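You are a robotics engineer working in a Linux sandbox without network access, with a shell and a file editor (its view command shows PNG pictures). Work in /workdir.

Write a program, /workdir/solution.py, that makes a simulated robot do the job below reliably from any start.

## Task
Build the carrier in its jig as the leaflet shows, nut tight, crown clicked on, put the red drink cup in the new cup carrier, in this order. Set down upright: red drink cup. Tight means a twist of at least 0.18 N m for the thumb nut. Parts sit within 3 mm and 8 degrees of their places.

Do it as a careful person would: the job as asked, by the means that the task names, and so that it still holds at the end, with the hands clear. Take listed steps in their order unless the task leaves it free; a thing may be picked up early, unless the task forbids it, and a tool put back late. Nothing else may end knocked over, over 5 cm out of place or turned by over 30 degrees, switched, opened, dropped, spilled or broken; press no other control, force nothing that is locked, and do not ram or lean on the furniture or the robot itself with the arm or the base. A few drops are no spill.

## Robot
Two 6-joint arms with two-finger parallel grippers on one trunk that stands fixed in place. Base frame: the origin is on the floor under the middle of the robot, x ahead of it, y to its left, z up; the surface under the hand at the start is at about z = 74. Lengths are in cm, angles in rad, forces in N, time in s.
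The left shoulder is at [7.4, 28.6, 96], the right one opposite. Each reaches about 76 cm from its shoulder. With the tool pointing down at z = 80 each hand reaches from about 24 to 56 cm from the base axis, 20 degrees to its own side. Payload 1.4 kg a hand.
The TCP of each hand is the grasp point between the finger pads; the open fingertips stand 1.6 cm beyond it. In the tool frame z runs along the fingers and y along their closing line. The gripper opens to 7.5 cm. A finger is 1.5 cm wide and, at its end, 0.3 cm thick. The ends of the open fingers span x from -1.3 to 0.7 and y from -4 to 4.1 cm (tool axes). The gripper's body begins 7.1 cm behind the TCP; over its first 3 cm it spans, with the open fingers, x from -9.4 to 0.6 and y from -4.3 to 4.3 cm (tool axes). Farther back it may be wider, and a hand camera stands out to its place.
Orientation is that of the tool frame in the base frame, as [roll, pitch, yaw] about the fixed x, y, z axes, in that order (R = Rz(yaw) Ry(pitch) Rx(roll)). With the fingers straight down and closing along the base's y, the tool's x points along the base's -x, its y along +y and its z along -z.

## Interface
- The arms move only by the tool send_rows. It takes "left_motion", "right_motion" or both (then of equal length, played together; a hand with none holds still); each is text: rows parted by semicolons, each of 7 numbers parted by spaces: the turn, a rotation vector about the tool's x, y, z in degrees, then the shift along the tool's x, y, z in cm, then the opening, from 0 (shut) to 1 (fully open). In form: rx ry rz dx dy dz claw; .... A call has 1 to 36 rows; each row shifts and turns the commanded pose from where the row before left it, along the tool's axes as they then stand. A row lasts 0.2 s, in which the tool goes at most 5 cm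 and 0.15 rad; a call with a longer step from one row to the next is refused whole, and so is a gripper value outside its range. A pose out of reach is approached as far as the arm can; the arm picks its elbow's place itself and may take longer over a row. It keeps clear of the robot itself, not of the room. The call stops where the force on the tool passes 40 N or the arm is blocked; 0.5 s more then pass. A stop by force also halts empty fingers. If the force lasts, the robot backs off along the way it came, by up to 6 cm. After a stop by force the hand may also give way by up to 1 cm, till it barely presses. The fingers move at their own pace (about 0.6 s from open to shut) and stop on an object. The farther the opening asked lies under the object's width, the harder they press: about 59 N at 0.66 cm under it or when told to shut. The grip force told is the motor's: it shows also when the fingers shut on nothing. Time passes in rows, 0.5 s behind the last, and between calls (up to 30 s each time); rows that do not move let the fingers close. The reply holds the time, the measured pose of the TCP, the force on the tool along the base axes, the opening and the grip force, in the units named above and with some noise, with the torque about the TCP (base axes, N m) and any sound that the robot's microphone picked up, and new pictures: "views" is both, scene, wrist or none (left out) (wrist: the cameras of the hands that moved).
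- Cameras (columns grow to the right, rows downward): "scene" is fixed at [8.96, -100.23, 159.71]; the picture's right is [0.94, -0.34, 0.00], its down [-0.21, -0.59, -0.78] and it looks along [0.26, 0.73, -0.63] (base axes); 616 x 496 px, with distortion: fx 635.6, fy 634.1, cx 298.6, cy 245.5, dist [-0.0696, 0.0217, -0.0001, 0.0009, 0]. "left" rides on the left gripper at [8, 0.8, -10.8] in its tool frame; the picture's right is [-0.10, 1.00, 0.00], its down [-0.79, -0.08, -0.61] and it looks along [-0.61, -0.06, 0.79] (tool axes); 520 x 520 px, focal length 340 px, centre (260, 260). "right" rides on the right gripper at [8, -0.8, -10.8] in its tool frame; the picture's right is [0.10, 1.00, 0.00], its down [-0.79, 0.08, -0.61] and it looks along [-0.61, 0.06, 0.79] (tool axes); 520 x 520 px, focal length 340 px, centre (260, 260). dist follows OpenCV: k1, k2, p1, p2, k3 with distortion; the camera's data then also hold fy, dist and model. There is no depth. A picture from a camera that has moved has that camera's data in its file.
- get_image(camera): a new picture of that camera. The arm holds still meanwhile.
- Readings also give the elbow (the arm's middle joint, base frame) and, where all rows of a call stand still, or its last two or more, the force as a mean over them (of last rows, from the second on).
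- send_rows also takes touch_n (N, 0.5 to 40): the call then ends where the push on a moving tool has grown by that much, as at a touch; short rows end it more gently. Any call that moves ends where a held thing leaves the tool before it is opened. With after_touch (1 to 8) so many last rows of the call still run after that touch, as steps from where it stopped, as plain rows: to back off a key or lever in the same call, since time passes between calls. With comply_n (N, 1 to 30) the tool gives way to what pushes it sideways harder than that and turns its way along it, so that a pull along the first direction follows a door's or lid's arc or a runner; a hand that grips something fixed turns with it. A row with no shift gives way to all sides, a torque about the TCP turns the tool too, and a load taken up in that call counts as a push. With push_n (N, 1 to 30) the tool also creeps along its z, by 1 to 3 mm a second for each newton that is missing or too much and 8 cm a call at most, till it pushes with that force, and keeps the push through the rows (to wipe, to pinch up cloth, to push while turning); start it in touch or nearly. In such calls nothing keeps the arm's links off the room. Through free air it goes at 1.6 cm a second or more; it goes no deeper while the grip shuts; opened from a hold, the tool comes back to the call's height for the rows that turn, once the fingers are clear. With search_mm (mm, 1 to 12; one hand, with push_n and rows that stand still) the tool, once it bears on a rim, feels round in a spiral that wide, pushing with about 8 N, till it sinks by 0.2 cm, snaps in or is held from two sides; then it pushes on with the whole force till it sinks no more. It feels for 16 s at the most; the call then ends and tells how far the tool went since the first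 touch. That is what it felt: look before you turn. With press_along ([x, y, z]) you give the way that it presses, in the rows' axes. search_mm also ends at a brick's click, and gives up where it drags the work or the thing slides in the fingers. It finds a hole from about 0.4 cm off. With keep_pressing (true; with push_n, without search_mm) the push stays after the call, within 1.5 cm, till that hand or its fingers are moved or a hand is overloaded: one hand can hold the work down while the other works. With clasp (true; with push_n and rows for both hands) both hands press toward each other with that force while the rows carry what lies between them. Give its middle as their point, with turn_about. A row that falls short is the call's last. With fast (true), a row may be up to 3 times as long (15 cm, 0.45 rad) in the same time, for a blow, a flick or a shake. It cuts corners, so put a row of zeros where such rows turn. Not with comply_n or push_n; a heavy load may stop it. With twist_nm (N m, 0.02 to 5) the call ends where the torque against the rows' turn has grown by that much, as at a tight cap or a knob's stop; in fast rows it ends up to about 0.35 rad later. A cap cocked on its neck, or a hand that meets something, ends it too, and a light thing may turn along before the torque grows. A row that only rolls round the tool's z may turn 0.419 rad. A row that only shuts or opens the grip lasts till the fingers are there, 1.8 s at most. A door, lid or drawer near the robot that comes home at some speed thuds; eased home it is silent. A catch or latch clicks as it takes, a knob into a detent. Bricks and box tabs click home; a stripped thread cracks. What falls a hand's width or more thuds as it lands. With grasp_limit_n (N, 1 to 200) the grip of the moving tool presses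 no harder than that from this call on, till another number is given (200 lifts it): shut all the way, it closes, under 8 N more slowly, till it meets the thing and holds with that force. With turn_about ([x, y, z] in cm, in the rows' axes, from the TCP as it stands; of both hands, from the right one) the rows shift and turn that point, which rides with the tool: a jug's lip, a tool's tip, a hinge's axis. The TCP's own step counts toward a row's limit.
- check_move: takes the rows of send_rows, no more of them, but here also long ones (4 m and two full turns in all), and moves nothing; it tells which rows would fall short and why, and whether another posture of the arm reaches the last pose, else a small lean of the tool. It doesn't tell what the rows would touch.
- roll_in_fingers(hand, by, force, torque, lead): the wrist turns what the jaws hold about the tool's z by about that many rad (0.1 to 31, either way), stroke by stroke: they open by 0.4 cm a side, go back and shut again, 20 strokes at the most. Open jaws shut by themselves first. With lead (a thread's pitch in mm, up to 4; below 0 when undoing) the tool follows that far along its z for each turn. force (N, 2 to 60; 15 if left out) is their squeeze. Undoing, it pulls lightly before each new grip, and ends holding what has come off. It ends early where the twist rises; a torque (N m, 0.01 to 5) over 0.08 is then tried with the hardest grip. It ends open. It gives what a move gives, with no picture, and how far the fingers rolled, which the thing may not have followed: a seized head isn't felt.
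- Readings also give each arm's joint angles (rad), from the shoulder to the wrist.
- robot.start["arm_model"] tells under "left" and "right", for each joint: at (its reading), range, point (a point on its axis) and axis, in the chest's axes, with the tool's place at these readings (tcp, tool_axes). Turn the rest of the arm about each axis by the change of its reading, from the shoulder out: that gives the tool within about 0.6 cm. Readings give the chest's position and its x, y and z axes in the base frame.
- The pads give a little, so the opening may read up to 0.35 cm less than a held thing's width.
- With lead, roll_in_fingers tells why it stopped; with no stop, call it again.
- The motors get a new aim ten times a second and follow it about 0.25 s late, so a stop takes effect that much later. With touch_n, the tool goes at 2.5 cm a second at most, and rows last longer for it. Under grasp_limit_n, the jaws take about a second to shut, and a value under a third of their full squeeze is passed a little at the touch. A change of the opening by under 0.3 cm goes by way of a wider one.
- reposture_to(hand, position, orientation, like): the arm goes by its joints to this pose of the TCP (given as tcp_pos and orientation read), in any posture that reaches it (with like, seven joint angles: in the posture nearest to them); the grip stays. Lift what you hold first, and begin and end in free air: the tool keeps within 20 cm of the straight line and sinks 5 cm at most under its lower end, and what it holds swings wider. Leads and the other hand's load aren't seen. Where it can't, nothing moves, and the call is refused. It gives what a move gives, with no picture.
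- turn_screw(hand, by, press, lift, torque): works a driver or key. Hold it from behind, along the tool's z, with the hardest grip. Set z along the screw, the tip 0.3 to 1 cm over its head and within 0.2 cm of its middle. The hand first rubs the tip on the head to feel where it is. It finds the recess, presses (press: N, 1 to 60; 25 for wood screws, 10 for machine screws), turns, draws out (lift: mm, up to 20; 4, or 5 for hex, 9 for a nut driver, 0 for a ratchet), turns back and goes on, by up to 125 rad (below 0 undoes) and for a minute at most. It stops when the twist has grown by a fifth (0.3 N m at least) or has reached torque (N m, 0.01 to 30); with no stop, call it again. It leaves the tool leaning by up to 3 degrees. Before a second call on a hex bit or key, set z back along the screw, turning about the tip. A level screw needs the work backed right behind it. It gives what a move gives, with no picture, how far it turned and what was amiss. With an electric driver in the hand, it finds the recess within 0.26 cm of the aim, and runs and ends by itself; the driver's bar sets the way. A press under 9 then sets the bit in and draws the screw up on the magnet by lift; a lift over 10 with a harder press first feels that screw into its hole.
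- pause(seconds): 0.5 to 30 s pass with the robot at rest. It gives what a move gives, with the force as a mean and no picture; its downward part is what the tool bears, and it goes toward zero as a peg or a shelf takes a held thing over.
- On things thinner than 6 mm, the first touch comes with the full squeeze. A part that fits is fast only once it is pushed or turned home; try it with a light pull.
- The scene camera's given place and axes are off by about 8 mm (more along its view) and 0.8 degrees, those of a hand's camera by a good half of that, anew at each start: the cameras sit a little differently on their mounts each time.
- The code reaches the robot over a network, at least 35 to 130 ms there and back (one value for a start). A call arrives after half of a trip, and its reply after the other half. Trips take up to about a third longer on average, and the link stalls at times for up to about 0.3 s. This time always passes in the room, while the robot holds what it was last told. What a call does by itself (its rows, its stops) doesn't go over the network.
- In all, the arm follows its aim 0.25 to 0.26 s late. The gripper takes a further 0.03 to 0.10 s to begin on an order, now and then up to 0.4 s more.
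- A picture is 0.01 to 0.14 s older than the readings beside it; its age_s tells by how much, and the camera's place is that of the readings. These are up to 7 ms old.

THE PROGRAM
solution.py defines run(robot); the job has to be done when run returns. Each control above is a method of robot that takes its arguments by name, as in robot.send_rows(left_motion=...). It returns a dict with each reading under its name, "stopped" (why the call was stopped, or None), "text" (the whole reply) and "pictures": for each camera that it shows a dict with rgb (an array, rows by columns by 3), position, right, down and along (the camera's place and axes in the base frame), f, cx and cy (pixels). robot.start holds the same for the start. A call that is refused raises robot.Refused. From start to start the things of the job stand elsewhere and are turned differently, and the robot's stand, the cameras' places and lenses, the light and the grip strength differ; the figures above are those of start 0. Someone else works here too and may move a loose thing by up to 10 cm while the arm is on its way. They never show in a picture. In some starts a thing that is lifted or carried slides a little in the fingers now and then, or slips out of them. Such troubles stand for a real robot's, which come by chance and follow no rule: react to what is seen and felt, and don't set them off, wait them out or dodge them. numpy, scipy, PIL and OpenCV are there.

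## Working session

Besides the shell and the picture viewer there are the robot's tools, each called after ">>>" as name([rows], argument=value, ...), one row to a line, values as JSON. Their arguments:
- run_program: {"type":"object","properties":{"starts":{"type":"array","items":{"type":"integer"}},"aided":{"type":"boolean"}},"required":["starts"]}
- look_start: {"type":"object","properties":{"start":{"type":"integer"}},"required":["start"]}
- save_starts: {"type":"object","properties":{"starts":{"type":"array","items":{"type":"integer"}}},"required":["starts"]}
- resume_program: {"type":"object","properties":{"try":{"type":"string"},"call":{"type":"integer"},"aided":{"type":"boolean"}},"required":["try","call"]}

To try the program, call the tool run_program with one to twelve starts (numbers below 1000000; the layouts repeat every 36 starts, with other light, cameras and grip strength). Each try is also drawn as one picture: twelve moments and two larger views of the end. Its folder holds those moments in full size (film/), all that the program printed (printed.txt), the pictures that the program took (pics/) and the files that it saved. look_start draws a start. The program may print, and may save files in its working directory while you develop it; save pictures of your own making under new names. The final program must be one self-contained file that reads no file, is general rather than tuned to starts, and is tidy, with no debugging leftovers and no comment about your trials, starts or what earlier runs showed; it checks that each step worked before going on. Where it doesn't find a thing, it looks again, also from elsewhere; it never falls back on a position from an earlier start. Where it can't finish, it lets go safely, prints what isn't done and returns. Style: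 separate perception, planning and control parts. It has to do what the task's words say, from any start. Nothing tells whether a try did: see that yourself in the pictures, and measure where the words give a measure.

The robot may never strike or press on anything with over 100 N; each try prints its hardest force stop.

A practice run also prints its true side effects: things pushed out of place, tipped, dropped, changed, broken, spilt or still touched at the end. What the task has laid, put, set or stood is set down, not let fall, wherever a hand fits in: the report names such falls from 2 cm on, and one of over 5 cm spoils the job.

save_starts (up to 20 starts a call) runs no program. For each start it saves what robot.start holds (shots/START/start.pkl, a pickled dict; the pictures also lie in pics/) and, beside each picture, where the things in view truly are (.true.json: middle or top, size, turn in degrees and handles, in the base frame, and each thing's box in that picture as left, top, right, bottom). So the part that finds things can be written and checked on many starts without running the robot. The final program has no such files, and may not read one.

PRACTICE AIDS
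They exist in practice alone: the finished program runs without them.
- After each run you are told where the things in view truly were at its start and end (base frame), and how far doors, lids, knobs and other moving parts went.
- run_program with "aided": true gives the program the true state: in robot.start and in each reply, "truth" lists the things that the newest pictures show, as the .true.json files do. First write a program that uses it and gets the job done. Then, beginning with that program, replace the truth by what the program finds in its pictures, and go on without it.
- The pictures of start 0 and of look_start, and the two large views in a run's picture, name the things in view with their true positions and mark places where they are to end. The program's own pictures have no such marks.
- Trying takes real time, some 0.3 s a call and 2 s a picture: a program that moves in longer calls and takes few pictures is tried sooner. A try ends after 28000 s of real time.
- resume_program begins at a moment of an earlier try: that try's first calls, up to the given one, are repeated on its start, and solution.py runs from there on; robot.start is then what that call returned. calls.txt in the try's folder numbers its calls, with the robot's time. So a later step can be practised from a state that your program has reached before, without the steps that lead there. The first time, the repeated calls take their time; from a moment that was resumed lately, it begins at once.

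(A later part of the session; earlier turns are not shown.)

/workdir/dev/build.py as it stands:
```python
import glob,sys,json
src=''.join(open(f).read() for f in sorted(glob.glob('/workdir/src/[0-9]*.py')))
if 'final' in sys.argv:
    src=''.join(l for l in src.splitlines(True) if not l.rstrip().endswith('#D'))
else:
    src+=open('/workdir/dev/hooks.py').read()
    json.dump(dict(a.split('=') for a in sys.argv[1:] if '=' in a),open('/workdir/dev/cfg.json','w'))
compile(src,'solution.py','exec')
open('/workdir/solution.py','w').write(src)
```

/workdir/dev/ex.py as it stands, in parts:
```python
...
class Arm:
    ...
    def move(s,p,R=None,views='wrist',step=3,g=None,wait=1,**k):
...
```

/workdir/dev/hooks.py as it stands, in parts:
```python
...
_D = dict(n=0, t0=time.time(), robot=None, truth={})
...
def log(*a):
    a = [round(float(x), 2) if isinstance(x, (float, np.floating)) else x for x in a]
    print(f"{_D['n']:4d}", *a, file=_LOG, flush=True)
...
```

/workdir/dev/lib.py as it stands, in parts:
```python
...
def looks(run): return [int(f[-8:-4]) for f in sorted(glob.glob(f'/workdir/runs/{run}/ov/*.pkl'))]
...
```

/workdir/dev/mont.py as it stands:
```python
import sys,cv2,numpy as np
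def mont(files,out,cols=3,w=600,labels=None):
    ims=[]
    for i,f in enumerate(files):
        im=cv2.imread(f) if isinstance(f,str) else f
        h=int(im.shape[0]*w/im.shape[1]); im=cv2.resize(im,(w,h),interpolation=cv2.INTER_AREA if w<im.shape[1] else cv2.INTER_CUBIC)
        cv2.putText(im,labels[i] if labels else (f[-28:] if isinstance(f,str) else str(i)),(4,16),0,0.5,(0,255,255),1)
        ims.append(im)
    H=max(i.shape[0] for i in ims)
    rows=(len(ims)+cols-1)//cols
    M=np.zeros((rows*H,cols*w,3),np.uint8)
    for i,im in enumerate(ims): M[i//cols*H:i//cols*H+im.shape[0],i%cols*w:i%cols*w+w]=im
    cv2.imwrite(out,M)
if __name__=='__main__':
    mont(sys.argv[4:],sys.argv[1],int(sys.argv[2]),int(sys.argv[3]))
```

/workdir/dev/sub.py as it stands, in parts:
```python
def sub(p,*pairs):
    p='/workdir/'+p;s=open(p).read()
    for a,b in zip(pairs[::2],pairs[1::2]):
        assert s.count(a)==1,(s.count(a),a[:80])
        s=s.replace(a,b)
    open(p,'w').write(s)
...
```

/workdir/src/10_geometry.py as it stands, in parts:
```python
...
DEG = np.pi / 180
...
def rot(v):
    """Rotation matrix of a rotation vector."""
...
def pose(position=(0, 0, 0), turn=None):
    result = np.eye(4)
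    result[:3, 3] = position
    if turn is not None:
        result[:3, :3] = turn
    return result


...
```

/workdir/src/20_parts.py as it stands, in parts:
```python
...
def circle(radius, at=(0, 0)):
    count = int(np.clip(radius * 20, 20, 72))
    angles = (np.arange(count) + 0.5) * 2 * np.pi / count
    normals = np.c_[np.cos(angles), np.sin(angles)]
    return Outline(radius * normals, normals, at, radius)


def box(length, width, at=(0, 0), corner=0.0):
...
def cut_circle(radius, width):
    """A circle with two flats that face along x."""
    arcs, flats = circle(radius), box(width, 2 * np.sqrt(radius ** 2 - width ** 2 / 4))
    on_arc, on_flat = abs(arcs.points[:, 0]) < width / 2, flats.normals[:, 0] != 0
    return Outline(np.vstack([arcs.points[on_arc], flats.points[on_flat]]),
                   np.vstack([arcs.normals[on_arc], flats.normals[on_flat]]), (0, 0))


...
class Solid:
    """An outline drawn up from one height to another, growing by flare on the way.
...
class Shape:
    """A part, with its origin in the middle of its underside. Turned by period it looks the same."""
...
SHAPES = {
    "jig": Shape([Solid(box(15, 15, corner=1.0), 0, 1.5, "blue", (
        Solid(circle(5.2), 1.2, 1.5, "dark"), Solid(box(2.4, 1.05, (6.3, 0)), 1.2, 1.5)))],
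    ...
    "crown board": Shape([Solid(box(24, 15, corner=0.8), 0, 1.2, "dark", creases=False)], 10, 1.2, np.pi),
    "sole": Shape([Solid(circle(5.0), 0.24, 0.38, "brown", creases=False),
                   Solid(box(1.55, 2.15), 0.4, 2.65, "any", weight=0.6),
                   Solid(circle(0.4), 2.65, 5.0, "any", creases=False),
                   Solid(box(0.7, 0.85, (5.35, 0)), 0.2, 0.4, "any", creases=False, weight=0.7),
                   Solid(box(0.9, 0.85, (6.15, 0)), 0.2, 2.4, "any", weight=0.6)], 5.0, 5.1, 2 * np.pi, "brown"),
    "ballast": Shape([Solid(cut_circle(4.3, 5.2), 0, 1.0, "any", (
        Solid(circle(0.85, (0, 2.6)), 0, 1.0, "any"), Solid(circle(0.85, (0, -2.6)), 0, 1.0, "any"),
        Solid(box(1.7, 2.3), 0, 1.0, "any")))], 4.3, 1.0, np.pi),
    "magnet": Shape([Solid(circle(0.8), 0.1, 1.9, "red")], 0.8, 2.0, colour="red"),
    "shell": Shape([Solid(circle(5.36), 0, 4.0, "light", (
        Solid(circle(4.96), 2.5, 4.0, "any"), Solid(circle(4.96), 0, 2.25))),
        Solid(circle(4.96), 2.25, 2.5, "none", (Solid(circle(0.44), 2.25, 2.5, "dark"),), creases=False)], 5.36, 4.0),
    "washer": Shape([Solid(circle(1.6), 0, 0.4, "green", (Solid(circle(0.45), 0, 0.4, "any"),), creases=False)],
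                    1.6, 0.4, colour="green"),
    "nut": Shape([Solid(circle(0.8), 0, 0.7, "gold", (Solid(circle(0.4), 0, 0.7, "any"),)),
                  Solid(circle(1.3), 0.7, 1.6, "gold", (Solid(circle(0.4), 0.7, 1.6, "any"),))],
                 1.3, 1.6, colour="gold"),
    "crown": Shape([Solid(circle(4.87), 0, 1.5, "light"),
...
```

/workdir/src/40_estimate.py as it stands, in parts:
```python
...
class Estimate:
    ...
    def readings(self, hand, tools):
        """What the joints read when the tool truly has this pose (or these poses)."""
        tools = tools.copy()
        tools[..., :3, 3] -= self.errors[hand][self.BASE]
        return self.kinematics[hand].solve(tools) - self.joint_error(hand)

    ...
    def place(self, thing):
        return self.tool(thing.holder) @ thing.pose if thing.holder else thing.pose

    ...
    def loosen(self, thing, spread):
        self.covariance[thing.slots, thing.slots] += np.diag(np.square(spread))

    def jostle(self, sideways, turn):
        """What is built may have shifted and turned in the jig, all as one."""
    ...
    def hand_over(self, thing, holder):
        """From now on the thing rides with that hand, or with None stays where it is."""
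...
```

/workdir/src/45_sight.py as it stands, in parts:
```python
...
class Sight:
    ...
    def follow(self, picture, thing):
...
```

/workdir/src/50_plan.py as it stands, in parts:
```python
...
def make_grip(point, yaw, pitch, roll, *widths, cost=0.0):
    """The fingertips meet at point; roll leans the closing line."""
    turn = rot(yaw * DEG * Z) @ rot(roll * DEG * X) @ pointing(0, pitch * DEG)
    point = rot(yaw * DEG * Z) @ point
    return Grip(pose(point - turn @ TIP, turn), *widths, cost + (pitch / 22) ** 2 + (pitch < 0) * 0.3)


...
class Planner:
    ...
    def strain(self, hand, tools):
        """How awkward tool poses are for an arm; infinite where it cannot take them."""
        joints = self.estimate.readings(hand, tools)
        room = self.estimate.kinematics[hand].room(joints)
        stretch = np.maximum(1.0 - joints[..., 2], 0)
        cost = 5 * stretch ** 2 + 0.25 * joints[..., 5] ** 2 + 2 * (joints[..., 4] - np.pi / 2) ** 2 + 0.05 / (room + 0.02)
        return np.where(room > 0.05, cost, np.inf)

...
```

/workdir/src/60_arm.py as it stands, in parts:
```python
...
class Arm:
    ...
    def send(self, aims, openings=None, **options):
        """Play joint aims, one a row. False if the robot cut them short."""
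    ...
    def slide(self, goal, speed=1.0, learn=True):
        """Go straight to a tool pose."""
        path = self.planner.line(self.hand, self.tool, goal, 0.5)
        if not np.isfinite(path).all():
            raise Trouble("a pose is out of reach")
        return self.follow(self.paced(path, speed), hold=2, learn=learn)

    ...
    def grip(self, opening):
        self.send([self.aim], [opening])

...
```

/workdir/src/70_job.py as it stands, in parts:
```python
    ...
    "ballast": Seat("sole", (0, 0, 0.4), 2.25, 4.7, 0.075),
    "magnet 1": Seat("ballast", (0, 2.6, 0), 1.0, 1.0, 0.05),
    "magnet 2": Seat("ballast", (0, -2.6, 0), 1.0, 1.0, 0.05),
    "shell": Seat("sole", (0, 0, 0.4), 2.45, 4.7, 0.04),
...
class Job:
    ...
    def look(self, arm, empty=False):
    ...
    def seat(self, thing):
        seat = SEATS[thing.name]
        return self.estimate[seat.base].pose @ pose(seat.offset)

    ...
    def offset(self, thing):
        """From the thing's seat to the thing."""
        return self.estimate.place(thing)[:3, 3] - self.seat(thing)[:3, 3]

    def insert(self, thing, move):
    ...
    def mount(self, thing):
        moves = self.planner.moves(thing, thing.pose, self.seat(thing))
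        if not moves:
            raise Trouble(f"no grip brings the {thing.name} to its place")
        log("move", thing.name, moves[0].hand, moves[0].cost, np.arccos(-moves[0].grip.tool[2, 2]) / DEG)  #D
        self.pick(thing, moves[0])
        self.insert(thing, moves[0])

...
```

View /workdir/start0/pics/000_scene.png

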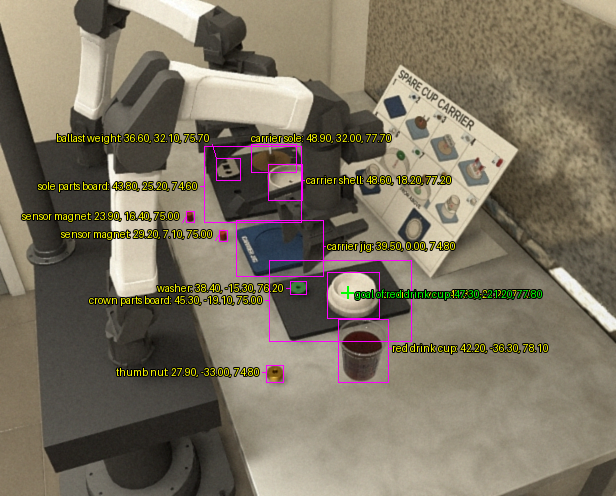

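```bash
cd /workdir; cat dev/sub.py dev/shapes_p.py dev/lib.py dev/ex.py dev/sum.sh dev/zo.py dev/calib.py; ls runs runs/011_start1 | head -60
```

```text
def sub(p,*pairs):
    p='/workdir/'+p;s=open(p).read()
    for a,b in zip(pairs[::2],pairs[1::2]):
        assert s.count(a)==1,(s.count(a),a[:80])
        s=s.replace(a,b)
    open(p,'w').write(s)
def cut(p,a,b,new):
    p='/workdir/'+p;s=open(p).read()
    assert s.count(a)==1,(s.count(a),a)
    i=s.index(a);j=s.index(b,i+1) if b else len(s)
    open(p,'w').write(s[:i]+new+s[j:])
from lib import *
B={}
B['nut']=dict(R=1.34,z0=.7,z1=1.55,r=.44),lambda R,z0,z1,r:Shape([Solid(circle(0.8),0,0.7,None),Solid(circle(R),z0,z1,"gold",(Solid(circle(r),z0,z1,"any"),),creases=False)],1.3,1.6,colour="gold")
B['magnet']=dict(R=.81,z0=.1,z1=1.9),lambda R,z0,z1:Shape([Solid(circle(R),z0,z1,"red",creases=False)],.8,2.)
B['washer']=dict(R=1.61,z0=.03,z1=.4,r=.46),lambda R,z0,z1,r:Shape([Solid(circle(R),z0,z1,"green",(Solid(circle(r),z0,z1+.01,"any"),),creases=False)],1.6,.4)
B['ballast']=dict(R=4.31,w=5.2,z0=.02,z1=1.,r=.86,y=2.6,a=1.7,b=2.3),lambda R,w,z0,z1,r,y,a,b:Shape([Solid(cut_circle(R,w),z0,z1,"any",(Solid(circle(r,(0,y)),z0,z1,"any"),Solid(circle(r,(0,-y)),z0,z1,"any"),Solid(box(a,b),z0,z1,"any")))],4.3,1.,np.pi)
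B['shell']=dict(R=5.36,ri=4.96,z0=.02,top=4.,fl=2.5,r=.44),lambda R,ri,z0,top,fl,r:Shape([Solid(circle(R),z0,top,"light",(Solid(circle(ri),2.5,top,"any"),Solid(circle(ri),0,2.25))),Solid(circle(ri),2.25,fl,"none",(Solid(circle(r),2.25,fl,"dark"),),creases=False)],5.36,4.)
B['sole']=dict(R=5.,z0=.24,z1=.38,a=1.55,b=2.15,b0=.4,bt=2.65,r=.41,st=5.,tw=.85,px=6.15,pl=.9,pt=2.4),lambda R,z0,z1,a,b,b0,bt,r,st,tw,px,pl,pt:Shape([Solid(circle(R),z0,z1,"brown",creases=False),Solid(box(a,b),b0,bt,"any",weight=.6),Solid(circle(r),bt,st,"any",creases=False),Solid(box(.7,tw,(5.35,0)),.2,.4,"any",creases=False,weight=.7),Solid(box(pl,tw,(px,0)),.2,pt,"any",weight=.6)],5.,5.1,2*np.pi)
B['jig']=dict(a=15.,b=15.,z0=.02,z1=1.5,R=5.2),lambda a,b,z0,z1,R:Shape([Solid(box(a,b,corner=1.),z0,z1,"blue",(Solid(circle(R),1.2,z1,"dark"),Solid(box(2.4,1.05,(6.3,0)),1.2,z1)))],7.5,1.5,np.pi/2)
import sys,glob,time; sys.path.insert(0,'/workdir/dev')
import ex,kin0
from mont import mont
for _f in sorted(glob.glob('/workdir/src/[0-9]*.py')): exec(compile(open(_f).read(),_f,'exec'))
np.set_printoptions(precision=2,suppress=True,linewidth=170)
def overlay(S,pic,things=None,z=1):
    E=S.estimate;im=cv2.resize(pic.rgb[...,::-1].copy(),None,fx=z,fy=z,interpolation=cv2.INTER_CUBIC)
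    for t in things or E.known():
        if t.pose is None: continue
        e=S.edges(pic,t,E.place(t))
        if len(e.points)<1: continue
        o,c=e.measure(2.0)
        for u,ok in zip(e.pixels,(abs(o)<1.1)&(c>.3)):
            cv2.circle(im,tuple(np.round(((u+.5)*z-.5)*4).astype(int)),4,(255,0,255) if ok else (255,255,0),-1,cv2.LINE_AA,2)
    return im
TN={'carrier jig':'jig','carrier sole':'sole','ballast weight':'ballast','sensor magnet':'magnet','carrier shell':'shell','washer':'washer','thumb nut':'nut','carrier crown':'crown','red drink cup':'cup','crown parts board':'crown board','sole parts board':'sole board'}
def terr(t,place,truth):
    c=[x for x in truth if TN.get(x['name'])==t.name.rstrip(' 12')]
    if not c: return None
    m=apply(place,[.8 if t.name=='sole' else 0,0,t.shape.height/2+(.4 if t.name=='crown board' else 0)])
    x=min(c,key=lambda x:np.linalg.norm(m-x['centre']))
    return np.r_[m-x['centre'],wrap(heading(place)-(x['yaw']+90)*DEG,t.shape.period)/DEG if t.shape.period else 0,lean(place)/DEG-x['tilt']]
import pickle,functools
def log(*a): pass
@functools.lru_cache(4)
def rec(run): return ex.load(run)
def restore(run,n):
    """estimate, sight and picture as they were after the look of call n"""
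    L=rec(run);ck=sorted(glob.glob(f'/workdir/runs/{run}/ck_*.pkl'));c=pickle.load(open(ck[0],'rb')) if ck else None
    st=c['start'] if c else L[0][2];off=0
    if 'arm_model' not in L[0][2] or L[0][2]['clock']>0.01: off=int(open(f'/workdir/runs/{run}/n0').read())
    S=pickle.load(open(f'/workdir/runs/{run}/ov/{n:04d}.pkl','rb'));E=Estimate(st);vars(E).update(S['est'])
    for k,t in E.things.items(): vars(t).update(S['thing '+k])
    d=L[n-off][2];h,p=list(d['pictures'].items())[0];pic=Picture(p,h,d[h+'_width']);pic.mask_gripper(E.mount(h))
    return E,Sight(E),pic,d
def looks(run): return [int(f[-8:-4]) for f in sorted(glob.glob(f'/workdir/runs/{run}/ov/*.pkl'))]
def zoomed(S,pic,t,size=480,pad=1.25,gain=1):
    E=S.estimate;P=E.place(t);cam=E.camera(pic.hand);u=pic.project(cam,apply(P,shape_points(t.shape)))
    c=(u.min(0)+u.max(0))/2;r=(u.max(0)-u.min(0)).max()/2*pad+4;z=size/2/r
    M=np.array([[z,0,size/2-z*c[0]],[0,z,size/2-z*c[1]]])
    im=cv2.warpAffine(np.clip(pic.rgb[...,::-1]*float(gain),0,255).astype(np.uint8),M,(size,size),flags=cv2.INTER_CUBIC)
    e=S.edges(pic,t,P)
    if len(e.points):
        o,cl=e.measure(2.0)
        for p,ok in zip(e.pixels@M[:,:2].T+M[:,2],(abs(o)<1.1)&(cl>.3)): cv2.circle(im,tuple(np.round(p*4).astype(int)),5,(255,0,255) if ok else (255,255,0),-1,cv2.LINE_AA,2)
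    return im
import numpy as np,pickle,cv2,sys
from kin0 import *
np.set_printoptions(precision=2,suppress=True,linewidth=170)
def Rof(o): return Rot.from_euler('xyz',o).as_matrix()
class Rec:
    def __init__(s,robot):
        s.r=robot;s.start=robot.start;s.f=open('rec.pkl','wb');s.save('start',{},robot.start);s.last=robot.start;s.Refused=robot.Refused
    def save(s,n,k,r):
        d=dict(r); d['pictures']={c:{**{a:b for a,b in p.items() if a!='rgb'},'png':cv2.imencode('.png',p['rgb'])[1]} for c,p in r.get('pictures',{}).items()}
        pickle.dump((n,k,d),s.f);s.f.flush()
    def __getattr__(s,n):
        def f(**k):
            r=getattr(s.r,n)(**k);s.save(n,k,r)
            if n!='check_move': s.last=r
            return r
        return f
def load(run):
    out=[];f=open(f'/workdir/runs/{run}/rec.pkl','rb')
    while True:
        try: n,k,d=pickle.load(f)
        except EOFError: break
        for p in d['pictures'].values(): p['rgb']=cv2.imdecode(p.pop('png'),1)
        out.append((n,k,d))
    return out
class Arm:
    def __init__(s,robot,h):
        s.r=robot;s.h=h;s.p=np.array(robot.start[h+'_tcp_pos']);s.R=Rof(robot.start[h+'_orientation']);s.g=1
        s.k=Kin(robot.start,h); s.q=s.k.q0.copy()
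        s.cam=np.array([8,.8 if h=='left' else -.8,-10.8])
    def ok(s,p,R):
        q,e=s.k.ik(np.array(p,float),R,s.q)
        return e<.02 and q[2]>.35 and (q>s.k.lim[:,0]+.03).all() and (q<s.k.lim[:,1]-.03).all()
    def move(s,p,R=None,views='wrist',step=3,g=None,wait=1,**k):
        p=np.array(p,float); R=s.R if R is None else R
        if g is not None: s.g=g
        rv=logm(s.R.T@R)
        n=int(max(np.linalg.norm(p-s.p)/step,np.linalg.norm(rv)/0.12))+1
        for i in range(1,n+1):
            if not s.ok(s.p+(p-s.p)*i/n,s.R@rotm(rv*i/n)): print('UNREACH',p,i,n); return None
        rows=[];Rc=s.R
        for i in range(n):
            d=Rc.T@(p-s.p)/n
            rows.append(' '.join('%.4f'%v for v in [*np.degrees(rv/n),*d,s.g]))
            Rc=Rc@rotm(rv/n)
        rows+=['0 0 0 0 0 0 %f'%s.g]*wait
        r=s.r.send_rows(**{s.h+'_motion':';'.join(rows)},views=views,**k)
        s.p=p;s.R=R;s.q=s.k.ik(p,R,s.q)[0]
        s.rep(r)
        return r
    def rep(s,r):
        Rm=Rof(r[s.h+'_orientation'])
        print(s.h[0],'cmd',s.p,'err',np.array(r[s.h+'_tcp_pos'])-s.p,np.degrees(logm(Rm@s.R.T)),'dq',np.degrees(np.array(r[s.h+'_joint angles'])[J]-s.q),'F',r[s.h+'_force'],'w',r[s.h+'_width'],r['stopped'] or '',[k for k in r if 'out of' in k or 'sound' in k])
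    def view(s,O,D,yaw,pitch,ang=18,**k):
        R=ori(yaw,pitch); a=np.radians(ang)
        d=R@np.array([-np.sin(a),0,np.cos(a)])
        p=np.array(O)-D*d-R@s.cam
        if p[2]<83: print('LOW',p); return
        return s.move(p,R,**k)
for d in /workdir/runs/$1_start*; do echo "## ${d##*/}"; grep -v "settle\|  look\|orient\|before grip\|seen\|== over\|tied True" $d/log.txt | cut -c1-${2:-80} | tr -s ' ' | tr '\n' ';'; echo; done
from lib import *
ims=[];lab=[]
for a in sys.argv[1:]:
    run,n,name,*g=a.split(':');r,s=run.split('_');E,S,pic,d=restore(f'{r}_start{s}',int(n));t=E[name.replace('_',' ')]
    if g and 'f' in g[-1]:
        E.loosen(t,[.03,.03,.05,.2,.2,.2]);rows,root,fit=S.match(pic,t);E.absorb(rows,root,fit);a+=f' {fit.support:.2f}'
    ims.append(zoomed(S,pic,t,gain=float(g[0]) if g and g[0]!='f' else 1));lab.append(a)
mont(ims,'/workdir/dev/m1.png',min(4,len(ims)) if len(ims)!=6 else 3,480,lab)
from lib import *
from shapes_p import B
name=sys.argv[1];runs=[r.split('/')[-1] for a in sys.argv[2:] for r in sorted(glob.glob(f'/workdir/runs/{a}_start*'))]
P0,make=B[name];keys=list(P0);p=np.array([P0[k] for k in keys],float);data=[]
for run in runs:
    for n in looks(run):
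        S0=pickle.load(open(f'/workdir/runs/{run}/ov/{n:04d}.pkl','rb'))
        for nm in ([name] if name!='magnet' else ['magnet 1','magnet 2']):
            s=S0['thing '+nm]
            if s['pose'] is None or s['holder'] or s['misses']: continue
            E,S,pic,d=restore(run,n);t=E[nm]
            if np.linalg.norm(E.camera(pic.hand)[:3,3]-t.pose[:3,3])>20+1.6*t.shape.radius or not S.in_view(pic,t) or S.edges(pic,t,t.pose).share<.5: continue
            c=[x for x in d.get('truth',[]) if TN.get(x['name'])==name]
            if not c: continue
            x=min(c,key=lambda x:np.linalg.norm(t.pose[:2,3]-x['centre'][:2]))
            if x['tilt']>0 or np.linalg.norm(t.pose[:2,3]-x['centre'][:2])>2: continue
            cam=E.camera(pic.hand)[:3,3];q=t.pose[:3,3];z=x['foot_top_z'][0]
            t.pose=pose(cam+(q-cam)*(z-cam[2])/(q[2]-cam[2]),rot(heading(t.pose)*Z));pic.tones={};data.append([E,S,pic,t,t.pose.copy(),np.zeros(7),f'{run[:3]}_{run[9:]}:{n}'])
data=data[::max(1,len(data)//45)];print(name,len(data))
sig=np.array([.4*DEG,.4*DEG,.1 if data[0][3].shape.period else 1e-4,.5,.5,.06,.25])
def raw(shape,P,cam):
    eye=apply(inverse(P),cam[:3,3]);cs=[c for s in shape.solids for c in s.contours(eye) if len(c[0]) and c[3]!='none']
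    return apply(P,np.vstack([c[0] for c in cs]))
for it,reach in enumerate((3.5,3,2.5,2,2,2)):
    sh=make(**dict(zip(keys,p)));sh2=[make(**dict(zip(keys,p+1e-4*e))) for e in np.eye(len(p))]
    H=np.eye(len(p))/.15**2;g=(np.array(list(P0.values()))-p)/.15**2;keep=[];sup=[]
    for D in data:
        E,S,pic,t,Pn,u,_=D;t.shape=sh;P=nudged(Pn,u[:6]);t.pose=P;e=S.edges(pic,t,P);cam=e.camera
        if len(e.points)<10: keep.append(None);continue
        o,cl=e.measure(reach);A=e.slopes();r0=raw(sh,P,cam);idx=np.linalg.norm(e.points[:,None]-r0,axis=2).argmin(1)
        Jp=np.zeros((len(o),len(p)))
        for k,s2 in enumerate(sh2):
            r1=raw(s2,P,cam)
            if r1.shape==r0.shape and abs(r1-r0).max()<.01: Jp[:,k]=((r1-r0)[idx]/1e-4*A[:,3:6]).sum(1)
        res=o-A[:,6]*u[6];w=e.weights*cl*min(1,60/len(o))/.4**2/(1+(res/(reach/2))**2)**2
        Hu=A.T@(A*w[:,None])+np.diag(sig**-2.);gu=A.T@(w*res)-u/sig**2;C=Jp.T@(A*w[:,None]);Hi=np.linalg.inv(Hu)
        H+=Jp.T@(Jp*w[:,None])-C@Hi@C.T;g+=Jp.T@(w*res)-C@Hi@gu;keep.append((Hi,gu,C))
        sup.append(((abs(res)<1.1)*ramp(cl,.1,.5))@e.weights**2/(e.weights**2).sum())
    dp=np.linalg.solve(H,g);p+=dp
    for D,k in zip(data,keep):
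        if k: D[5]+=k[0]@(k[1]-k[2].T@dp)
U=np.array([D[5] for D in data])
print(' ',' '.join(f'{k}={v:.3f}({s*100:.1f})' for k,v,s in zip(keys,p,np.sqrt(np.diag(np.linalg.inv(H))))))
print('  support',np.percentile(sup,[5,25,50]),'dz',U[:,5].mean().round(3),U[:,5].std().round(3),'swell',U[:,6].mean().round(2))
sel=data[::max(1,len(data)//8)][:8]
mont([zoomed(D[1],D[2],D[3]) for D in sel],f'/workdir/dev/c_{name}.png',4,480,[D[6] for D in sel])
runs:
002_start1
004_start6
005_start0
006_start5
007_start18
007_start25
007_start26
007_start3
007_start30
007_start33
007_start4
007_start9
008_start0
008_start1
008_start3
008_start4
009_start0
009_start1
010_start0
010_start1
010_start11
010_start5
011_start0
011_start1
011_start11
011_start5

runs/011_start1:
calls.txt
ck_0020_sole.pkl
ck_0042_over_sole.pkl
ck_0060_ballast.pkl
ck_0081_over_ballast.pkl
ck_0096_magnet_1.pkl
ck_0112_over_magnet_1.pkl
ck_0127_magnet_2.pkl
ck_0143_over_magnet_2.pkl
ck_0158_shell.pkl
ck_0175_over_shell.pkl
ck_0190_washer.pkl
ck_0208_over_washer.pkl
ck_0233_nut.pkl
ck_0249_over_nut.pkl
ck_0276_on_nut.pkl
film
film.png
log.txt
ov
pics
printed.txt
rec.pkl
solution.py
```

```bash
cd /workdir/dev; python3 - <<'E'
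from sub import *
sub('src/20_parts.py',
'''"sole": Shape([Solid(circle(5.0), 0.24, 0.38, "brown", creases=False),
                   Solid(box(1.55, 2.15), 0.4, 2.65, "any", weight=0.6),''',
'''"sole": Shape([Solid(circle(5.04), 0.27, 0.35, "brown", creases=False),
                   Solid(box(1.57, 2.16), 0.4, 2.63, "any", weight=0.6),''',
'Solid(box(0.7, 0.85, (5.35, 0)), 0.2, 0.4,','Solid(box(0.7, 0.8, (5.35, 0)), 0.2, 0.4,',
'Solid(box(0.9, 0.85, (6.15, 0)), 0.2, 2.4,','Solid(box(0.96, 0.8, (6.15, 0)), 0.2, 2.33,',
'''Solid(cut_circle(4.3, 5.2), 0, 1.0, "any", (
        Solid(circle(0.85, (0, 2.6)), 0, 1.0, "any"), Solid(circle(0.85, (0, -2.6)), 0, 1.0, "any"),
        Solid(box(1.7, 2.3), 0, 1.0, "any")))]''',
'''Solid(cut_circle(4.32, 5.22), 0.05, 0.95, "any", (
        Solid(circle(0.855, (0, 2.62)), 0, 1.0, "any"), Solid(circle(0.855, (0, -2.62)), 0, 1.0, "any"),
        Solid(box(1.74, 2.34), 0, 1.0, "any")))]''',
'Solid(circle(0.8), 0.1, 1.9, "red")]','Solid(circle(0.79), 0.1, 1.91, "red", creases=False)]',
'Solid(circle(5.36), 0, 4.0, "light", (','Solid(circle(5.355), 0.1, 4.0, "light", (',
'Solid(circle(4.96), 2.25, 2.5, "none", (Solid(circle(0.44), 2.25, 2.5, "dark"),)','Solid(circle(4.96), 2.25, 2.54, "none", (Solid(circle(0.44), 2.25, 2.54, "dark"),)',
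'Solid(circle(1.6), 0, 0.4, "green", (Solid(circle(0.45), 0, 0.4, "any"),)','Solid(circle(1.6), 0.06, 0.34, "green", (Solid(circle(0.47), 0, 0.4, "any"),)',
'''"nut": Shape([Solid(circle(0.8), 0, 0.7, "gold", (Solid(circle(0.4), 0, 0.7, "any"),)),
                  Solid(circle(1.3), 0.7, 1.6, "gold", (Solid(circle(0.4), 0.7, 1.6, "any"),))],
                 1.3, 1.6, colour="gold"),''',
'''"nut": Shape([Solid(circle(0.8), 0, 0.62),
                  Solid(circle(1.365), 0.62, 1.56, "gold", (Solid(circle(0.43), 0, 1.6, "any"),), creases=False)],
                 1.35, 1.6, colour="gold"),''',
'Solid(box(15, 15, corner=1.0), 0, 1.5, "blue"','Solid(box(15.02, 15.02, corner=1.0), 0.15, 1.5, "blue"')
sub('src/70_job.py','(0, 2.6, 0)','(0, 2.61, 0)','(0, -2.6, 0)','(0, -2.61, 0)')
E
python3 - <<'E'
import sys; sys.path.insert(0,'/workdir/dev')
from lib import *
print(looks('011_start1')[-22:])
E
tail -n 52 /workdir/runs/011_start1/log.txt | cut -c1-170
```

```text
[206, 208, 210, 217, 220, 227, 229, 233, 235, 237, 239, 241, 243, 245, 247, 249, 251, 256, 259, 266, 269, 276]
 227 seen [ 1.45 -1.11 16.63]
 228 down [ 2.47 -1.76  3.99] [ 0.2 -0.7  2.8]
 229   look l jig she was | washer true [-0.1 -0.1  4.9] y-6.0 t1 est [ 0.09 -0.14  4.67] y-9.9 t0.1
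 229 seen [ 1.52 -1.35  3.51]
 233   look l jig crod she was | washer true [0.  0.1 4.4] y-5.0 t0 est [0.05 0.02 4.31] y-10.0 t1.2
 233 released [ 0.75 -0.32 -0.14] 1.16
 233 tied True
 233 ===== nut clock 386 real 517
 233 move nut left 0.17 3.0
 235   look l she was nut | nut true [-15.3  -3.3   0.8] y-49.0 t0 est [-15.38  -3.18   0.78] y0.6 t0.0
 237   look l she was nut | nut true [-15.3  -3.3   0.8] y-49.0 t0 est [-15.38  -3.19   0.78] y0.5 t0.0
 239   look l nut | nut true [-15.3  -3.3   0.8] y-49.0 t0 est [-15.38  -3.18   0.78] y0.4 t0.0
 239    settle [-0.14  0.61 -2.57] 0.21
 241   look l nut | nut true [-15.3  -3.3   0.8] y-49.0 t0 est [-15.38  -3.17   0.79] y0.4 t0.0
 241 before grip [-0.18 -0.75 -1.51] [-0.5 -0.1  1.1]
 242 gripped 2.58 [ 1.  -0.5  6.2]
 243   look l nut | nut true [-15.4  -3.4   0.8] y-49.0 t0 est [-15.58  -3.17   0.75] y0.4 t2.2
 245   look l jig she nut | nut true [-15.4  -3.3   3.1] y-49.0 t0 est [-15.7   -3.02   3.29] y0.4 t2.7
 247   look l jig crod she cro was nut | nut true [ 0.2 -0.2 10.7] y-31.0 t3 est [ 0.03 -0.06 10.88] y19.4 t0.5
 249   look l jig crod she cro was nut | nut true [ 0.3 -0.4  8.1] y-30.0 t3 est [ 0.01 -0.16  8.37] y20.5 t0.2
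 249 ===== over nut clock 411 real 539
 251   look l jig crod she cro was nut | nut true [ 0.3 -0.3  7.4] y-30.0 t3 est [-0.01 -0.07  7.64] y20.7 t0.3
 251    settle [ 0.2   1.13 -2.19] 0.29
 252    settle [ 0.95  0.09 -0.35] 0.46
 253    settle [ 0.58 -0.62 -0.23] 0.16
 254    settle [ 0.09 -0.23 -0.6 ] 0.2
 254 hover [-0.09  0.23 21.6 ] [-2.9  1.6 -1.2]
 255 lowered [ 0.75 -0.21 20.75] [ 1.1 -0.2  8.4]
 256   look l jig crod she cro was nut | nut true [ 0.3 -0.2  7.1] y-30.0 t4 est [0.03 0.1  7.46] y20.8 t0.0
 256 seen [ 0.16  0.45 21.34]
 259   look l jig crod she cro was nut | nut true [ 0.4 -0.2  7.2] y-30.0 t4 est [0.08 0.08 7.59] y20.8 t0.1
 259    settle [-0.66 -0.29 -1.73] 0.1
 260    settle [-0.8  -0.42 -0.84] 0.16
 261    settle [-0.7  -0.52 -0.36] 0.13
 262    settle [-0.98 -0.38 -1.15] 0.24
 263    settle [-0.54 -0.33  0.04] 0.24
 264 hover [ 0.64  0.6  21.64] [-4.9  2.3 -0.9]
 265 lowered [ 0.5   0.66 20.45] [ 1.8 -0.7  7.7]
 266   look l jig crod she cro was nut | nut true [ 0.4 -0.2  7.1] y-30.0 t4 est [0.07 0.08 7.52] y20.7 t0.1
 266 seen [ 0.64  0.24 22.  ]
 269   look l jig crod she cro was nut | nut true [0.  0.  6.9] y-30.0 t3 est [-0.4   0.3   7.36] y20.8 t0.8
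 269    settle [ 4.16 -2.52  0.62] 0.78
 270    settle [ 3.41 -2.11  1.1 ] 0.66
 271    settle [ 2.49 -1.62  1.07] 0.55
 272    settle [ 2.   -1.35  1.51] 0.67
 273    settle [ 1.48 -1.37  0.99] 0.65
 274 hover [-2.67  1.96 19.47] [ 4.7 -1.9 -1.1]
 275 lowered [-2.4   2.13 13.09] [-1.6  1.2  5.4]
 276   look l jig crod she cro was nut | nut true [0.1 0.  6.2] y-30.0 t1 est [-0.27  0.34  6.62] y21.0 t1.1
 276 seen [-4.54  3.47 13.01]
 276 ===== on nut clock 449 real 599
 276 END clock 449 real 599
```

```bash
cd /workdir; mkdir -p dev/scr; cat > dev/scr/roll1.py <<'E'
arm=job.arms[move.hand];nut=job.estimate['nut']
def show(r):
    log('TEXT',r['text'][:900].replace('\n',' | '))
    log({k:v for k,v in r.items() if k not in('text','pictures','truth') and not k.startswith(('left','right','chest'))})
def tr():
    r=robot.get_image(camera=move.hand)
    for x in r['truth']:
        if x['name'] in('thumb nut','carrier shell','carrier sole','washer'): log(x)
tr()
for by in (3.14,6.28,12.5,12.5):
    r=robot.roll_in_fingers(hand=move.hand,by=by,lead=1.25,force=20,torque=0.3);show(r);tr()
E
python3 dev/build.py ck=/workdir/runs/011_start1/ck_0276_on_nut.pkl script=/workdir/dev/scr/roll1.py
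```

```text
(no output)
```

>>> resume_program(try="011_start1", call=276, aided=true)

```text
start 1: the program crashed; ended at 512 s after 9 calls; force stops 0; side effects: cc nut is still touched; picture: runs/012_start1/film.png
truly, at the start (base frame, cm): carrier jig middle [44.5, 10.0, 74.8], turned -90.0 degrees; carrier sole middle [53.7, 44.6, 77.7], turned -105.0 degrees; ballast weight middle [41.8, 47.3, 75.7], turned -105.0 degrees; sensor magnet middle [30.3, 14.8, 75.0], turned 28.0 degrees; sensor magnet middle [28.6, 28.7, 75.0], turned -100.0 degrees; carrier shell middle [50.5, 31.2, 77.2], turned -105.0 degrees; washer middle [37.5, -6.6, 76.2], turned -85.0 degrees; thumb nut middle [29.2, 6.7, 74.8], turned -139.0 degrees; carrier crown middle [52.1, -8.2, 77.0], turned -77.0 degrees; red drink cup middle [42.5, -26.3, 78.1], turned -169.0 degrees; new cup carrier top [52.1, -8.2, 77.8], turned -77.0 degrees; crown parts board middle [44.8, -9.5, 75.0], turned -85.0 degrees; sole parts board middle [47.3, 39.1, 74.6], turned -105.0 degrees
truly, at the end (base frame, cm): carrier jig middle [44.5, 10.0, 74.8], turned -90.0 degrees; carrier sole middle [45.2, 10.1, 77.7], turned -92.0 degrees; carrier shell middle [44.4, 10.1, 77.6], turned -135.0 degrees; washer middle [44.4, 10.1, 78.4], turned -99.0 degrees; thumb nut middle [44.5, 10.1, 80.1], turned 163.0 degrees; carrier crown middle [52.1, -8.2, 77.0], turned -77.0 degrees; red drink cup middle [42.5, -26.3, 78.1], turned -169.0 degrees; crown parts board middle [44.8, -9.5, 75.0], turned -85.0 degrees; carrier leaflet middle [76.7, 8.0, 87.3], turned -92.0 degrees; sole parts board middle [47.3, 39.1, 74.6], turned -105.0 degrees
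Traceback (most recent call last):
  File "solution.py", line 1660, in run
    log('END', f"clock {robot.last['clock']:.0f} real {time.time() - _D['t0']:.0f}")
                        ~~~~~~~~~~^^^^^^^^^
KeyError: 'clock'
```

```bash
cd /workdir; cut -c1-1100 runs/012_start1/log.txt; tail -n 12 runs/012_start1/calls.txt | cut -c1-200
```

```text
 277 {'name': 'carrier sole', 'centre': [45.4, 10.0, 77.8], 'size': [10.1, 11.6, 5.1], 'yaw': -90.0, 'tilt': 1, 'foot_top_z': [75.1, 80.5]}
 277 {'name': 'carrier shell', 'centre': [44.6, 10.0, 77.7], 'size': [10.7, 10.7, 4.0], 'yaw': -131.0, 'tilt': 1, 'foot_top_z': [75.6, 79.9]}
 277 {'name': 'washer', 'centre': [44.6, 10.0, 78.5], 'size': [3.2, 3.2, 0.4], 'yaw': -95.0, 'tilt': 1, 'foot_top_z': [78.2, 78.7]}
 277 {'name': 'thumb nut', 'centre': [44.6, 10.0, 80.2], 'size': [2.7, 2.7, 1.6], 'yaw': -120.0, 'tilt': 1, 'foot_top_z': [79.4, 81.1]}
 278 TEXT clock: 505.4 | left_tcp_pos: [45.41, 7.43, 81.26] | left_orientation: [3.065, 0.213, 1.869] | left_force: [0.5, 0.2, -0.2] | left_mean force: [-0.02, 0.02, 0.29] | left_torque: [0.07, -0.02, 0.03] | left_width: 0.0 | left_grip_force: 9.8 | left_joint angles: [0.553, 0.761, 0.0, 1.435, 0.733, 1.491, -0.702] | left_elbow: [23.19, 19.41, 115.11] | right_tcp_pos: [23.59, -43.84, 99.54] | right_orientation: [-3.122, 0.108, 2.541] | right_force: [0.4, 0.2, 0.1] | right_mean force: [-0.08, -0.03, 0.09] | right_torque: [0.03, -0.02, 0.0] | right_width: 6.0 | right_grip_force: 0.0 | right_joint angles: [-0.648, -0.115, 0.0, 1.861, 1.288, 1.585, -0.047] | right_elbow: [5.18, -29.39, 122.2] | chest position: [-0.0, -0.01, 95.98] | chest axes: [[1.0, 0.0, 0.0], [0.0, 1.0, 0.0], [0.0, 0.0, 1.0]] | fingers rolled: 1.571 | strokes: 2 | stopped: the grip shut on nothing
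 278 {'stopped': 'the grip shut on nothing', 'clock': 505.4, 'fingers rolled': 1.571, 'strokes': 2}
 279 {'name': 'carrier sole', 'centre': [45.2, 10.1, 77.7], 'size': [10.1, 11.6, 5.1], 'yaw': -92.0, 'tilt': 0, 'foot_top_z': [75.2, 80.3]}
 279 {'name': 'carrier shell', 'centre': [44.4, 10.1, 77.6], 'size': [10.7, 10.7, 4.0], 'yaw': -135.0, 'tilt': 0, 'foot_top_z': [75.6, 79.6]}
 279 {'name': 'washer', 'centre': [44.4, 10.1, 78.4], 'size': [3.2, 3.2, 0.4], 'yaw': -99.0, 'tilt': 0, 'foot_top_z': [78.2, 78.6]}
 279 {'name': 'thumb nut', 'centre': [44.5, 10.1, 80.1], 'size': [2.7, 2.7, 1.6], 'yaw': 163.0, 'tilt': 0, 'foot_top_z': [79.3, 80.9]}
 280 TEXT clock: 507.6 | left_tcp_pos: [45.41, 7.43, 81.26] | left_orientation: [3.065, 0.213, 1.869] | left_force: [0.7, 0.0, -0.5] | left_mean force: [-0.38, 0.0, 0.3] | left_torque: [0.0, 0.02, 0.04] | left_width: 0.0 | left_grip_force: 9.4 | left_joint angles: [0.553, 0.761, 0.0, 1.435, 0.733, 1.491, -0.702] | left_elbow: [23.19, 19.41, 115.11] | right_tcp_pos: [23.59, -43.84, 99.54] | right_orientation: [-3.122, 0.108, 2.541] | right_force: [-0.3, 0.1, -0.6] | right_mean force: [0.01, 0.15, 0.01] | right_torque: [0.02, -0.01, 0.01] | right_width: 6.0 | right_grip_force: 0.1 | right_joint angles: [-0.648, -0.115, 0.0, 1.861, 1.288, 1.585, -0.047] | right_elbow: [5.18, -29.39, 122.2] | chest position: [-0.0, -0.01, 95.98] | chest axes: [[1.0, 0.0, 0.0], [0.0, 1.0, 0.0], [0.0, 0.0, 1.0]] | fingers rolled: 0.0 | strokes: 0 | stopped: the jaws are shut, and hold nothing
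 280 {'stopped': 'the jaws are shut, and hold nothing', 'clock': 507.6, 'fingers rolled': 0.0, 'strokes': 0}
 281 {'name': 'carrier sole', 'centre': [45.2, 10.1, 77.7], 'size': [10.1, 11.6, 5.1], 'yaw': -92.0, 'tilt': 0, 'foot_top_z': [75.2, 80.3]}
 281 {'name': 'carrier shell', 'centre': [44.4, 10.1, 77.6], 'size': [10.7, 10.7, 4.0], 'yaw': -135.0, 'tilt': 0, 'foot_top_z': [75.6, 79.6]}
 281 {'name': 'washer', 'centre': [44.4, 10.1, 78.4], 'size': [3.2, 3.2, 0.4], 'yaw': -99.0, 'tilt': 0, 'foot_top_z': [78.2, 78.6]}
 281 {'name': 'thumb nut', 'centre': [44.5, 10.1, 80.1], 'size': [2.7, 2.7, 1.6], 'yaw': 163.0, 'tilt': 0, 'foot_top_z': [79.3, 80.9]}
 282 TEXT clock: 509.7 | left_tcp_pos: [45.41, 7.43, 81.26] | left_orientation: [3.065, 0.213, 1.869] | left_force: [0.5, -0.4, 0.5] | left_mean force: [-0.22, -0.07, 0.27] | left_torque: [-0.01, 0.02, 0.03] | left_width: 0.0 | left_grip_force: 9.6 | left_joint angles: [0.553, 0.761, 0.0, 1.435, 0.733, 1.491, -0.702] | left_elbow: [23.19, 19.41, 115.11] | right_tcp_pos: [23.59, -43.84, 99.54] | right_orientation: [-3.122, 0.108, 2.541] | right_force: [0.3, -0.1, -0.7] | right_mean force: [-0.04, 0.12, -0.02] | right_torque: [0.0, -0.01, 0.0] | right_width: 6.0 | right_grip_force: 0.1 | right_joint angles: [-0.648, -0.115, 0.0, 1.861, 1.288, 1.585, -0.047] | right_elbow: [5.18, -29.39, 122.2] | chest position: [-0.0, -0.01, 95.98] | chest axes: [[1.0, 0.0, 0.0], [0.0, 1.0, 0.0], [0.0, 0.0, 1.0]] | fingers rolled: 0.0 | strokes: 0 | stopped: the jaws are shut, and hold nothing
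 282 {'stopped': 'the jaws are shut, and hold nothing', 'clock': 509.7, 'fingers rolled': 0.0, 'strokes': 0}
 283 {'name': 'carrier sole', 'centre': [45.2, 10.1, 77.7], 'size': [10.1, 11.6, 5.1], 'yaw': -92.0, 'tilt': 0, 'foot_top_z': [75.2, 80.3]}
 283 {'name': 'carrier shell', 'centre': [44.4, 10.1, 77.6], 'size': [10.7, 10.7, 4.0], 'yaw': -135.0, 'tilt': 0, 'foot_top_z': [75.6, 79.6]}
 283 {'name': 'washer', 'centre': [44.4, 10.1, 78.4], 'size': [3.2, 3.2, 0.4], 'yaw': -99.0, 'tilt': 0, 'foot_top_z': [78.2, 78.6]}
 283 {'name': 'thumb nut', 'centre': [44.5, 10.1, 80.1], 'size': [2.7, 2.7, 1.6], 'yaw': 163.0, 'tilt': 0, 'foot_top_z': [79.3, 80.9]}
 284 TEXT clock: 511.8 | left_tcp_pos: [45.41, 7.43, 81.26] | left_orientation: [3.065, 0.213, 1.869] | left_force: [-0.3, 0.0, 0.3] | left_mean force: [-0.25, -0.02, 0.14] | left_torque: [0.04, 0.04, 0.0] | left_width: 0.0 | left_grip_force: 9.9 | left_joint angles: [0.553, 0.761, 0.0, 1.435, 0.733, 1.491, -0.702] | left_elbow: [23.19, 19.41, 115.11] | right_tcp_pos: [23.6, -43.84, 99.54] | right_orientation: [-3.122, 0.108, 2.541] | right_force: [0.1, 0.2, -0.5] | right_mean force: [-0.19, 0.1, -0.03] | right_torque: [-0.01, 0.04, -0.01] | right_width: 6.0 | right_grip_force: 0.0 | right_joint angles: [-0.648, -0.115, 0.0, 1.861, 1.288, 1.585, -0.047] | right_elbow: [5.18, -29.39, 122.2] | chest position: [-0.0, -0.01, 95.98] | chest axes: [[1.0, 0.0, 0.0], [0.0, 1.0, 0.0], [0.0, 0.0, 1.0]] | fingers rolled: 0.0 | strokes: 0 | stopped: the jaws are shut, and hold nothing
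 284 {'stopped': 'the jaws are shut, and hold nothing', 'clock': 511.8, 'fingers rolled': 0.0, 'strokes': 0}
 285 {'name': 'carrier sole', 'centre': [45.2, 10.1, 77.7], 'size': [10.1, 11.6, 5.1], 'yaw': -92.0, 'tilt': 0, 'foot_top_z': [75.2, 80.3]}
 285 {'name': 'carrier shell', 'centre': [44.4, 10.1, 77.6], 'size': [10.7, 10.7, 4.0], 'yaw': -135.0, 'tilt': 0, 'foot_top_z': [75.6, 79.6]}
 285 {'name': 'washer', 'centre': [44.4, 10.1, 78.4], 'size': [3.2, 3.2, 0.4], 'yaw': -99.0, 'tilt': 0, 'foot_top_z': [78.2, 78.6]}
 285 {'name': 'thumb nut', 'centre': [44.5, 10.1, 80.1], 'size': [2.7, 2.7, 1.6], 'yaw': 163.0, 'tilt': 0, 'foot_top_z': [79.3, 80.9]}
274 446.9 s send_rows
275 448.6 s send_rows
276 449.4 s send_rows
277 449.5 s get_image
278 505.4 s roll_in_fingers
279 505.5 s get_image
280 507.6 s roll_in_fingers
281 507.6 s get_image
282 509.7 s roll_in_fingers
283 509.8 s get_image
284 511.8 s roll_in_fingers
285 511.9 s get_image
```

```bash
cd /workdir; sed -i "s/if n!='check_move': s.last=r/if n not in('check_move','get_image'): s.last=r/" dev/ex.py
cat > dev/scr/roll2.py <<'E'
E=job.estimate;nut=E['nut']
if not nut.holder:
    job.mount(nut)
arm=job.arms[nut.holder];hand=arm.hand
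def tr(r=None):
    r=r or robot.last;o=''
    for x in r['truth']:
        if x['name'] in('thumb nut','carrier sole'): o+=f" {x['name'][-4:]} {x['centre']} y{x['yaw']} t{x['tilt']}"
    log('  T',o)
best=None
for pitch in range(0,25,2):
    g=make_grip(np.array([0,0,.45]),0,pitch,0,2.6,4,3.6);A=np.arange(-180,180,5)*DEG;P=pose(job.seat(nut)[:3,3])
    ok=np.isfinite(job.planner.strain(hand,np.array([P@pose((0,0,z),rot(a*Z))@g.tool for z in(0,1.5) for a in A]))).reshape(2,-1).all(0)
    log(pitch,(A[ok]/DEG)[[0,-1]] if ok.any() else None)
    if ok.sum()>22 and best is None: best=g,A[ok].mean()
g,a0=best;h=50*DEG
def at(a,dz=0): return pose(E.place(nut)[:3,3]+dz*Z,rot(a*Z))@g.tool
E.hand_over(nut,None);nut.built=True;E.loosen(nut,[1*DEG]*3+[.2]*3);E.jostle(.1,.3*DEG)
arm.grip(4.0);job.look(arm);tr()
for i in range(int(_D['cfg'].get('n',30))):
    arm.slide(at(a0+h),speed=3.5);E.loosen(nut,[.3*DEG]*3+[.03,.03,.05]);E.jostle(.1,.3*DEG);job.look(arm)
    miss=(at(a0+h)-arm.tool)[:3,3]
    if np.linalg.norm(miss)>.15: arm.slide(at(a0+h));
    log('stroke',i,'miss',miss*10,(at(a0+h)-arm.tool)[:3,3]*10,'off',job.offset(nut)*10);tr()
    arm.send([arm.aim],[0],grasp_limit_n=20);w=arm.width;f=arm.force;t0=arm.torque
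    path=E.readings(hand,np.array([at(a,-.1) for a in np.linspace(a0+h,a0-h,16)[1:]]))
    arm.follow(path,hold=1,learn=False)
    log('   w',w,arm.width,arm.reply[hand+'_grip_force'],f,arm.force,'tq',t0[2],arm.torque[2],'lag',(arm.aim-arm.joints)/DEG)
    arm.grip(4.0)
E
python3 dev/build.py ck=/workdir/runs/011_start1/ck_0233_nut.pkl script=/workdir/dev/scr/roll2.py n=30
```

```text
(no output)
```

>>> resume_program(try="011_start1", call=233, aided=true)

```text
start 1: the program ran to its end; ended at 842 s after 206 calls; force stops 0; side effects: none; picture: runs/013_start1/film.png
truly, at the start (base frame, cm): carrier jig middle [44.5, 10.0, 74.8], turned -90.0 degrees; carrier sole middle [53.7, 44.6, 77.7], turned -105.0 degrees; ballast weight middle [41.8, 47.3, 75.7], turned -105.0 degrees; sensor magnet middle [30.3, 14.8, 75.0], turned 28.0 degrees; sensor magnet middle [28.6, 28.7, 75.0], turned -100.0 degrees; carrier shell middle [50.5, 31.2, 77.2], turned -105.0 degrees; washer middle [37.5, -6.6, 76.2], turned -85.0 degrees; thumb nut middle [29.2, 6.7, 74.8], turned -139.0 degrees; carrier crown middle [52.1, -8.2, 77.0], turned -77.0 degrees; red drink cup middle [42.5, -26.3, 78.1], turned -169.0 degrees; new cup carrier top [52.1, -8.2, 77.8], turned -77.0 degrees; crown parts board middle [44.8, -9.5, 75.0], turned -85.0 degrees; sole parts board middle [47.3, 39.1, 74.6], turned -105.0 degrees
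truly, at the end (base frame, cm): carrier jig middle [44.5, 10.0, 74.8], turned -90.0 degrees; carrier sole middle [45.3, 10.1, 77.7], turned -91.0 degrees; carrier shell middle [44.5, 10.1, 77.6], turned -136.0 degrees; washer middle [44.5, 10.1, 78.4], turned -100.0 degrees; thumb nut middle [44.5, 10.1, 79.4], turned 163.0 degrees; carrier crown middle [52.1, -8.2, 77.0], turned -77.0 degrees; red drink cup middle [42.5, -26.3, 78.1], turned -169.0 degrees; crown parts board middle [44.8, -9.5, 75.0], turned -85.0 degrees; carrier leaflet middle [76.7, 8.0, 87.3], turned -92.0 degrees; sole parts board middle [47.3, 39.1, 74.6], turned -105.0 degrees
```

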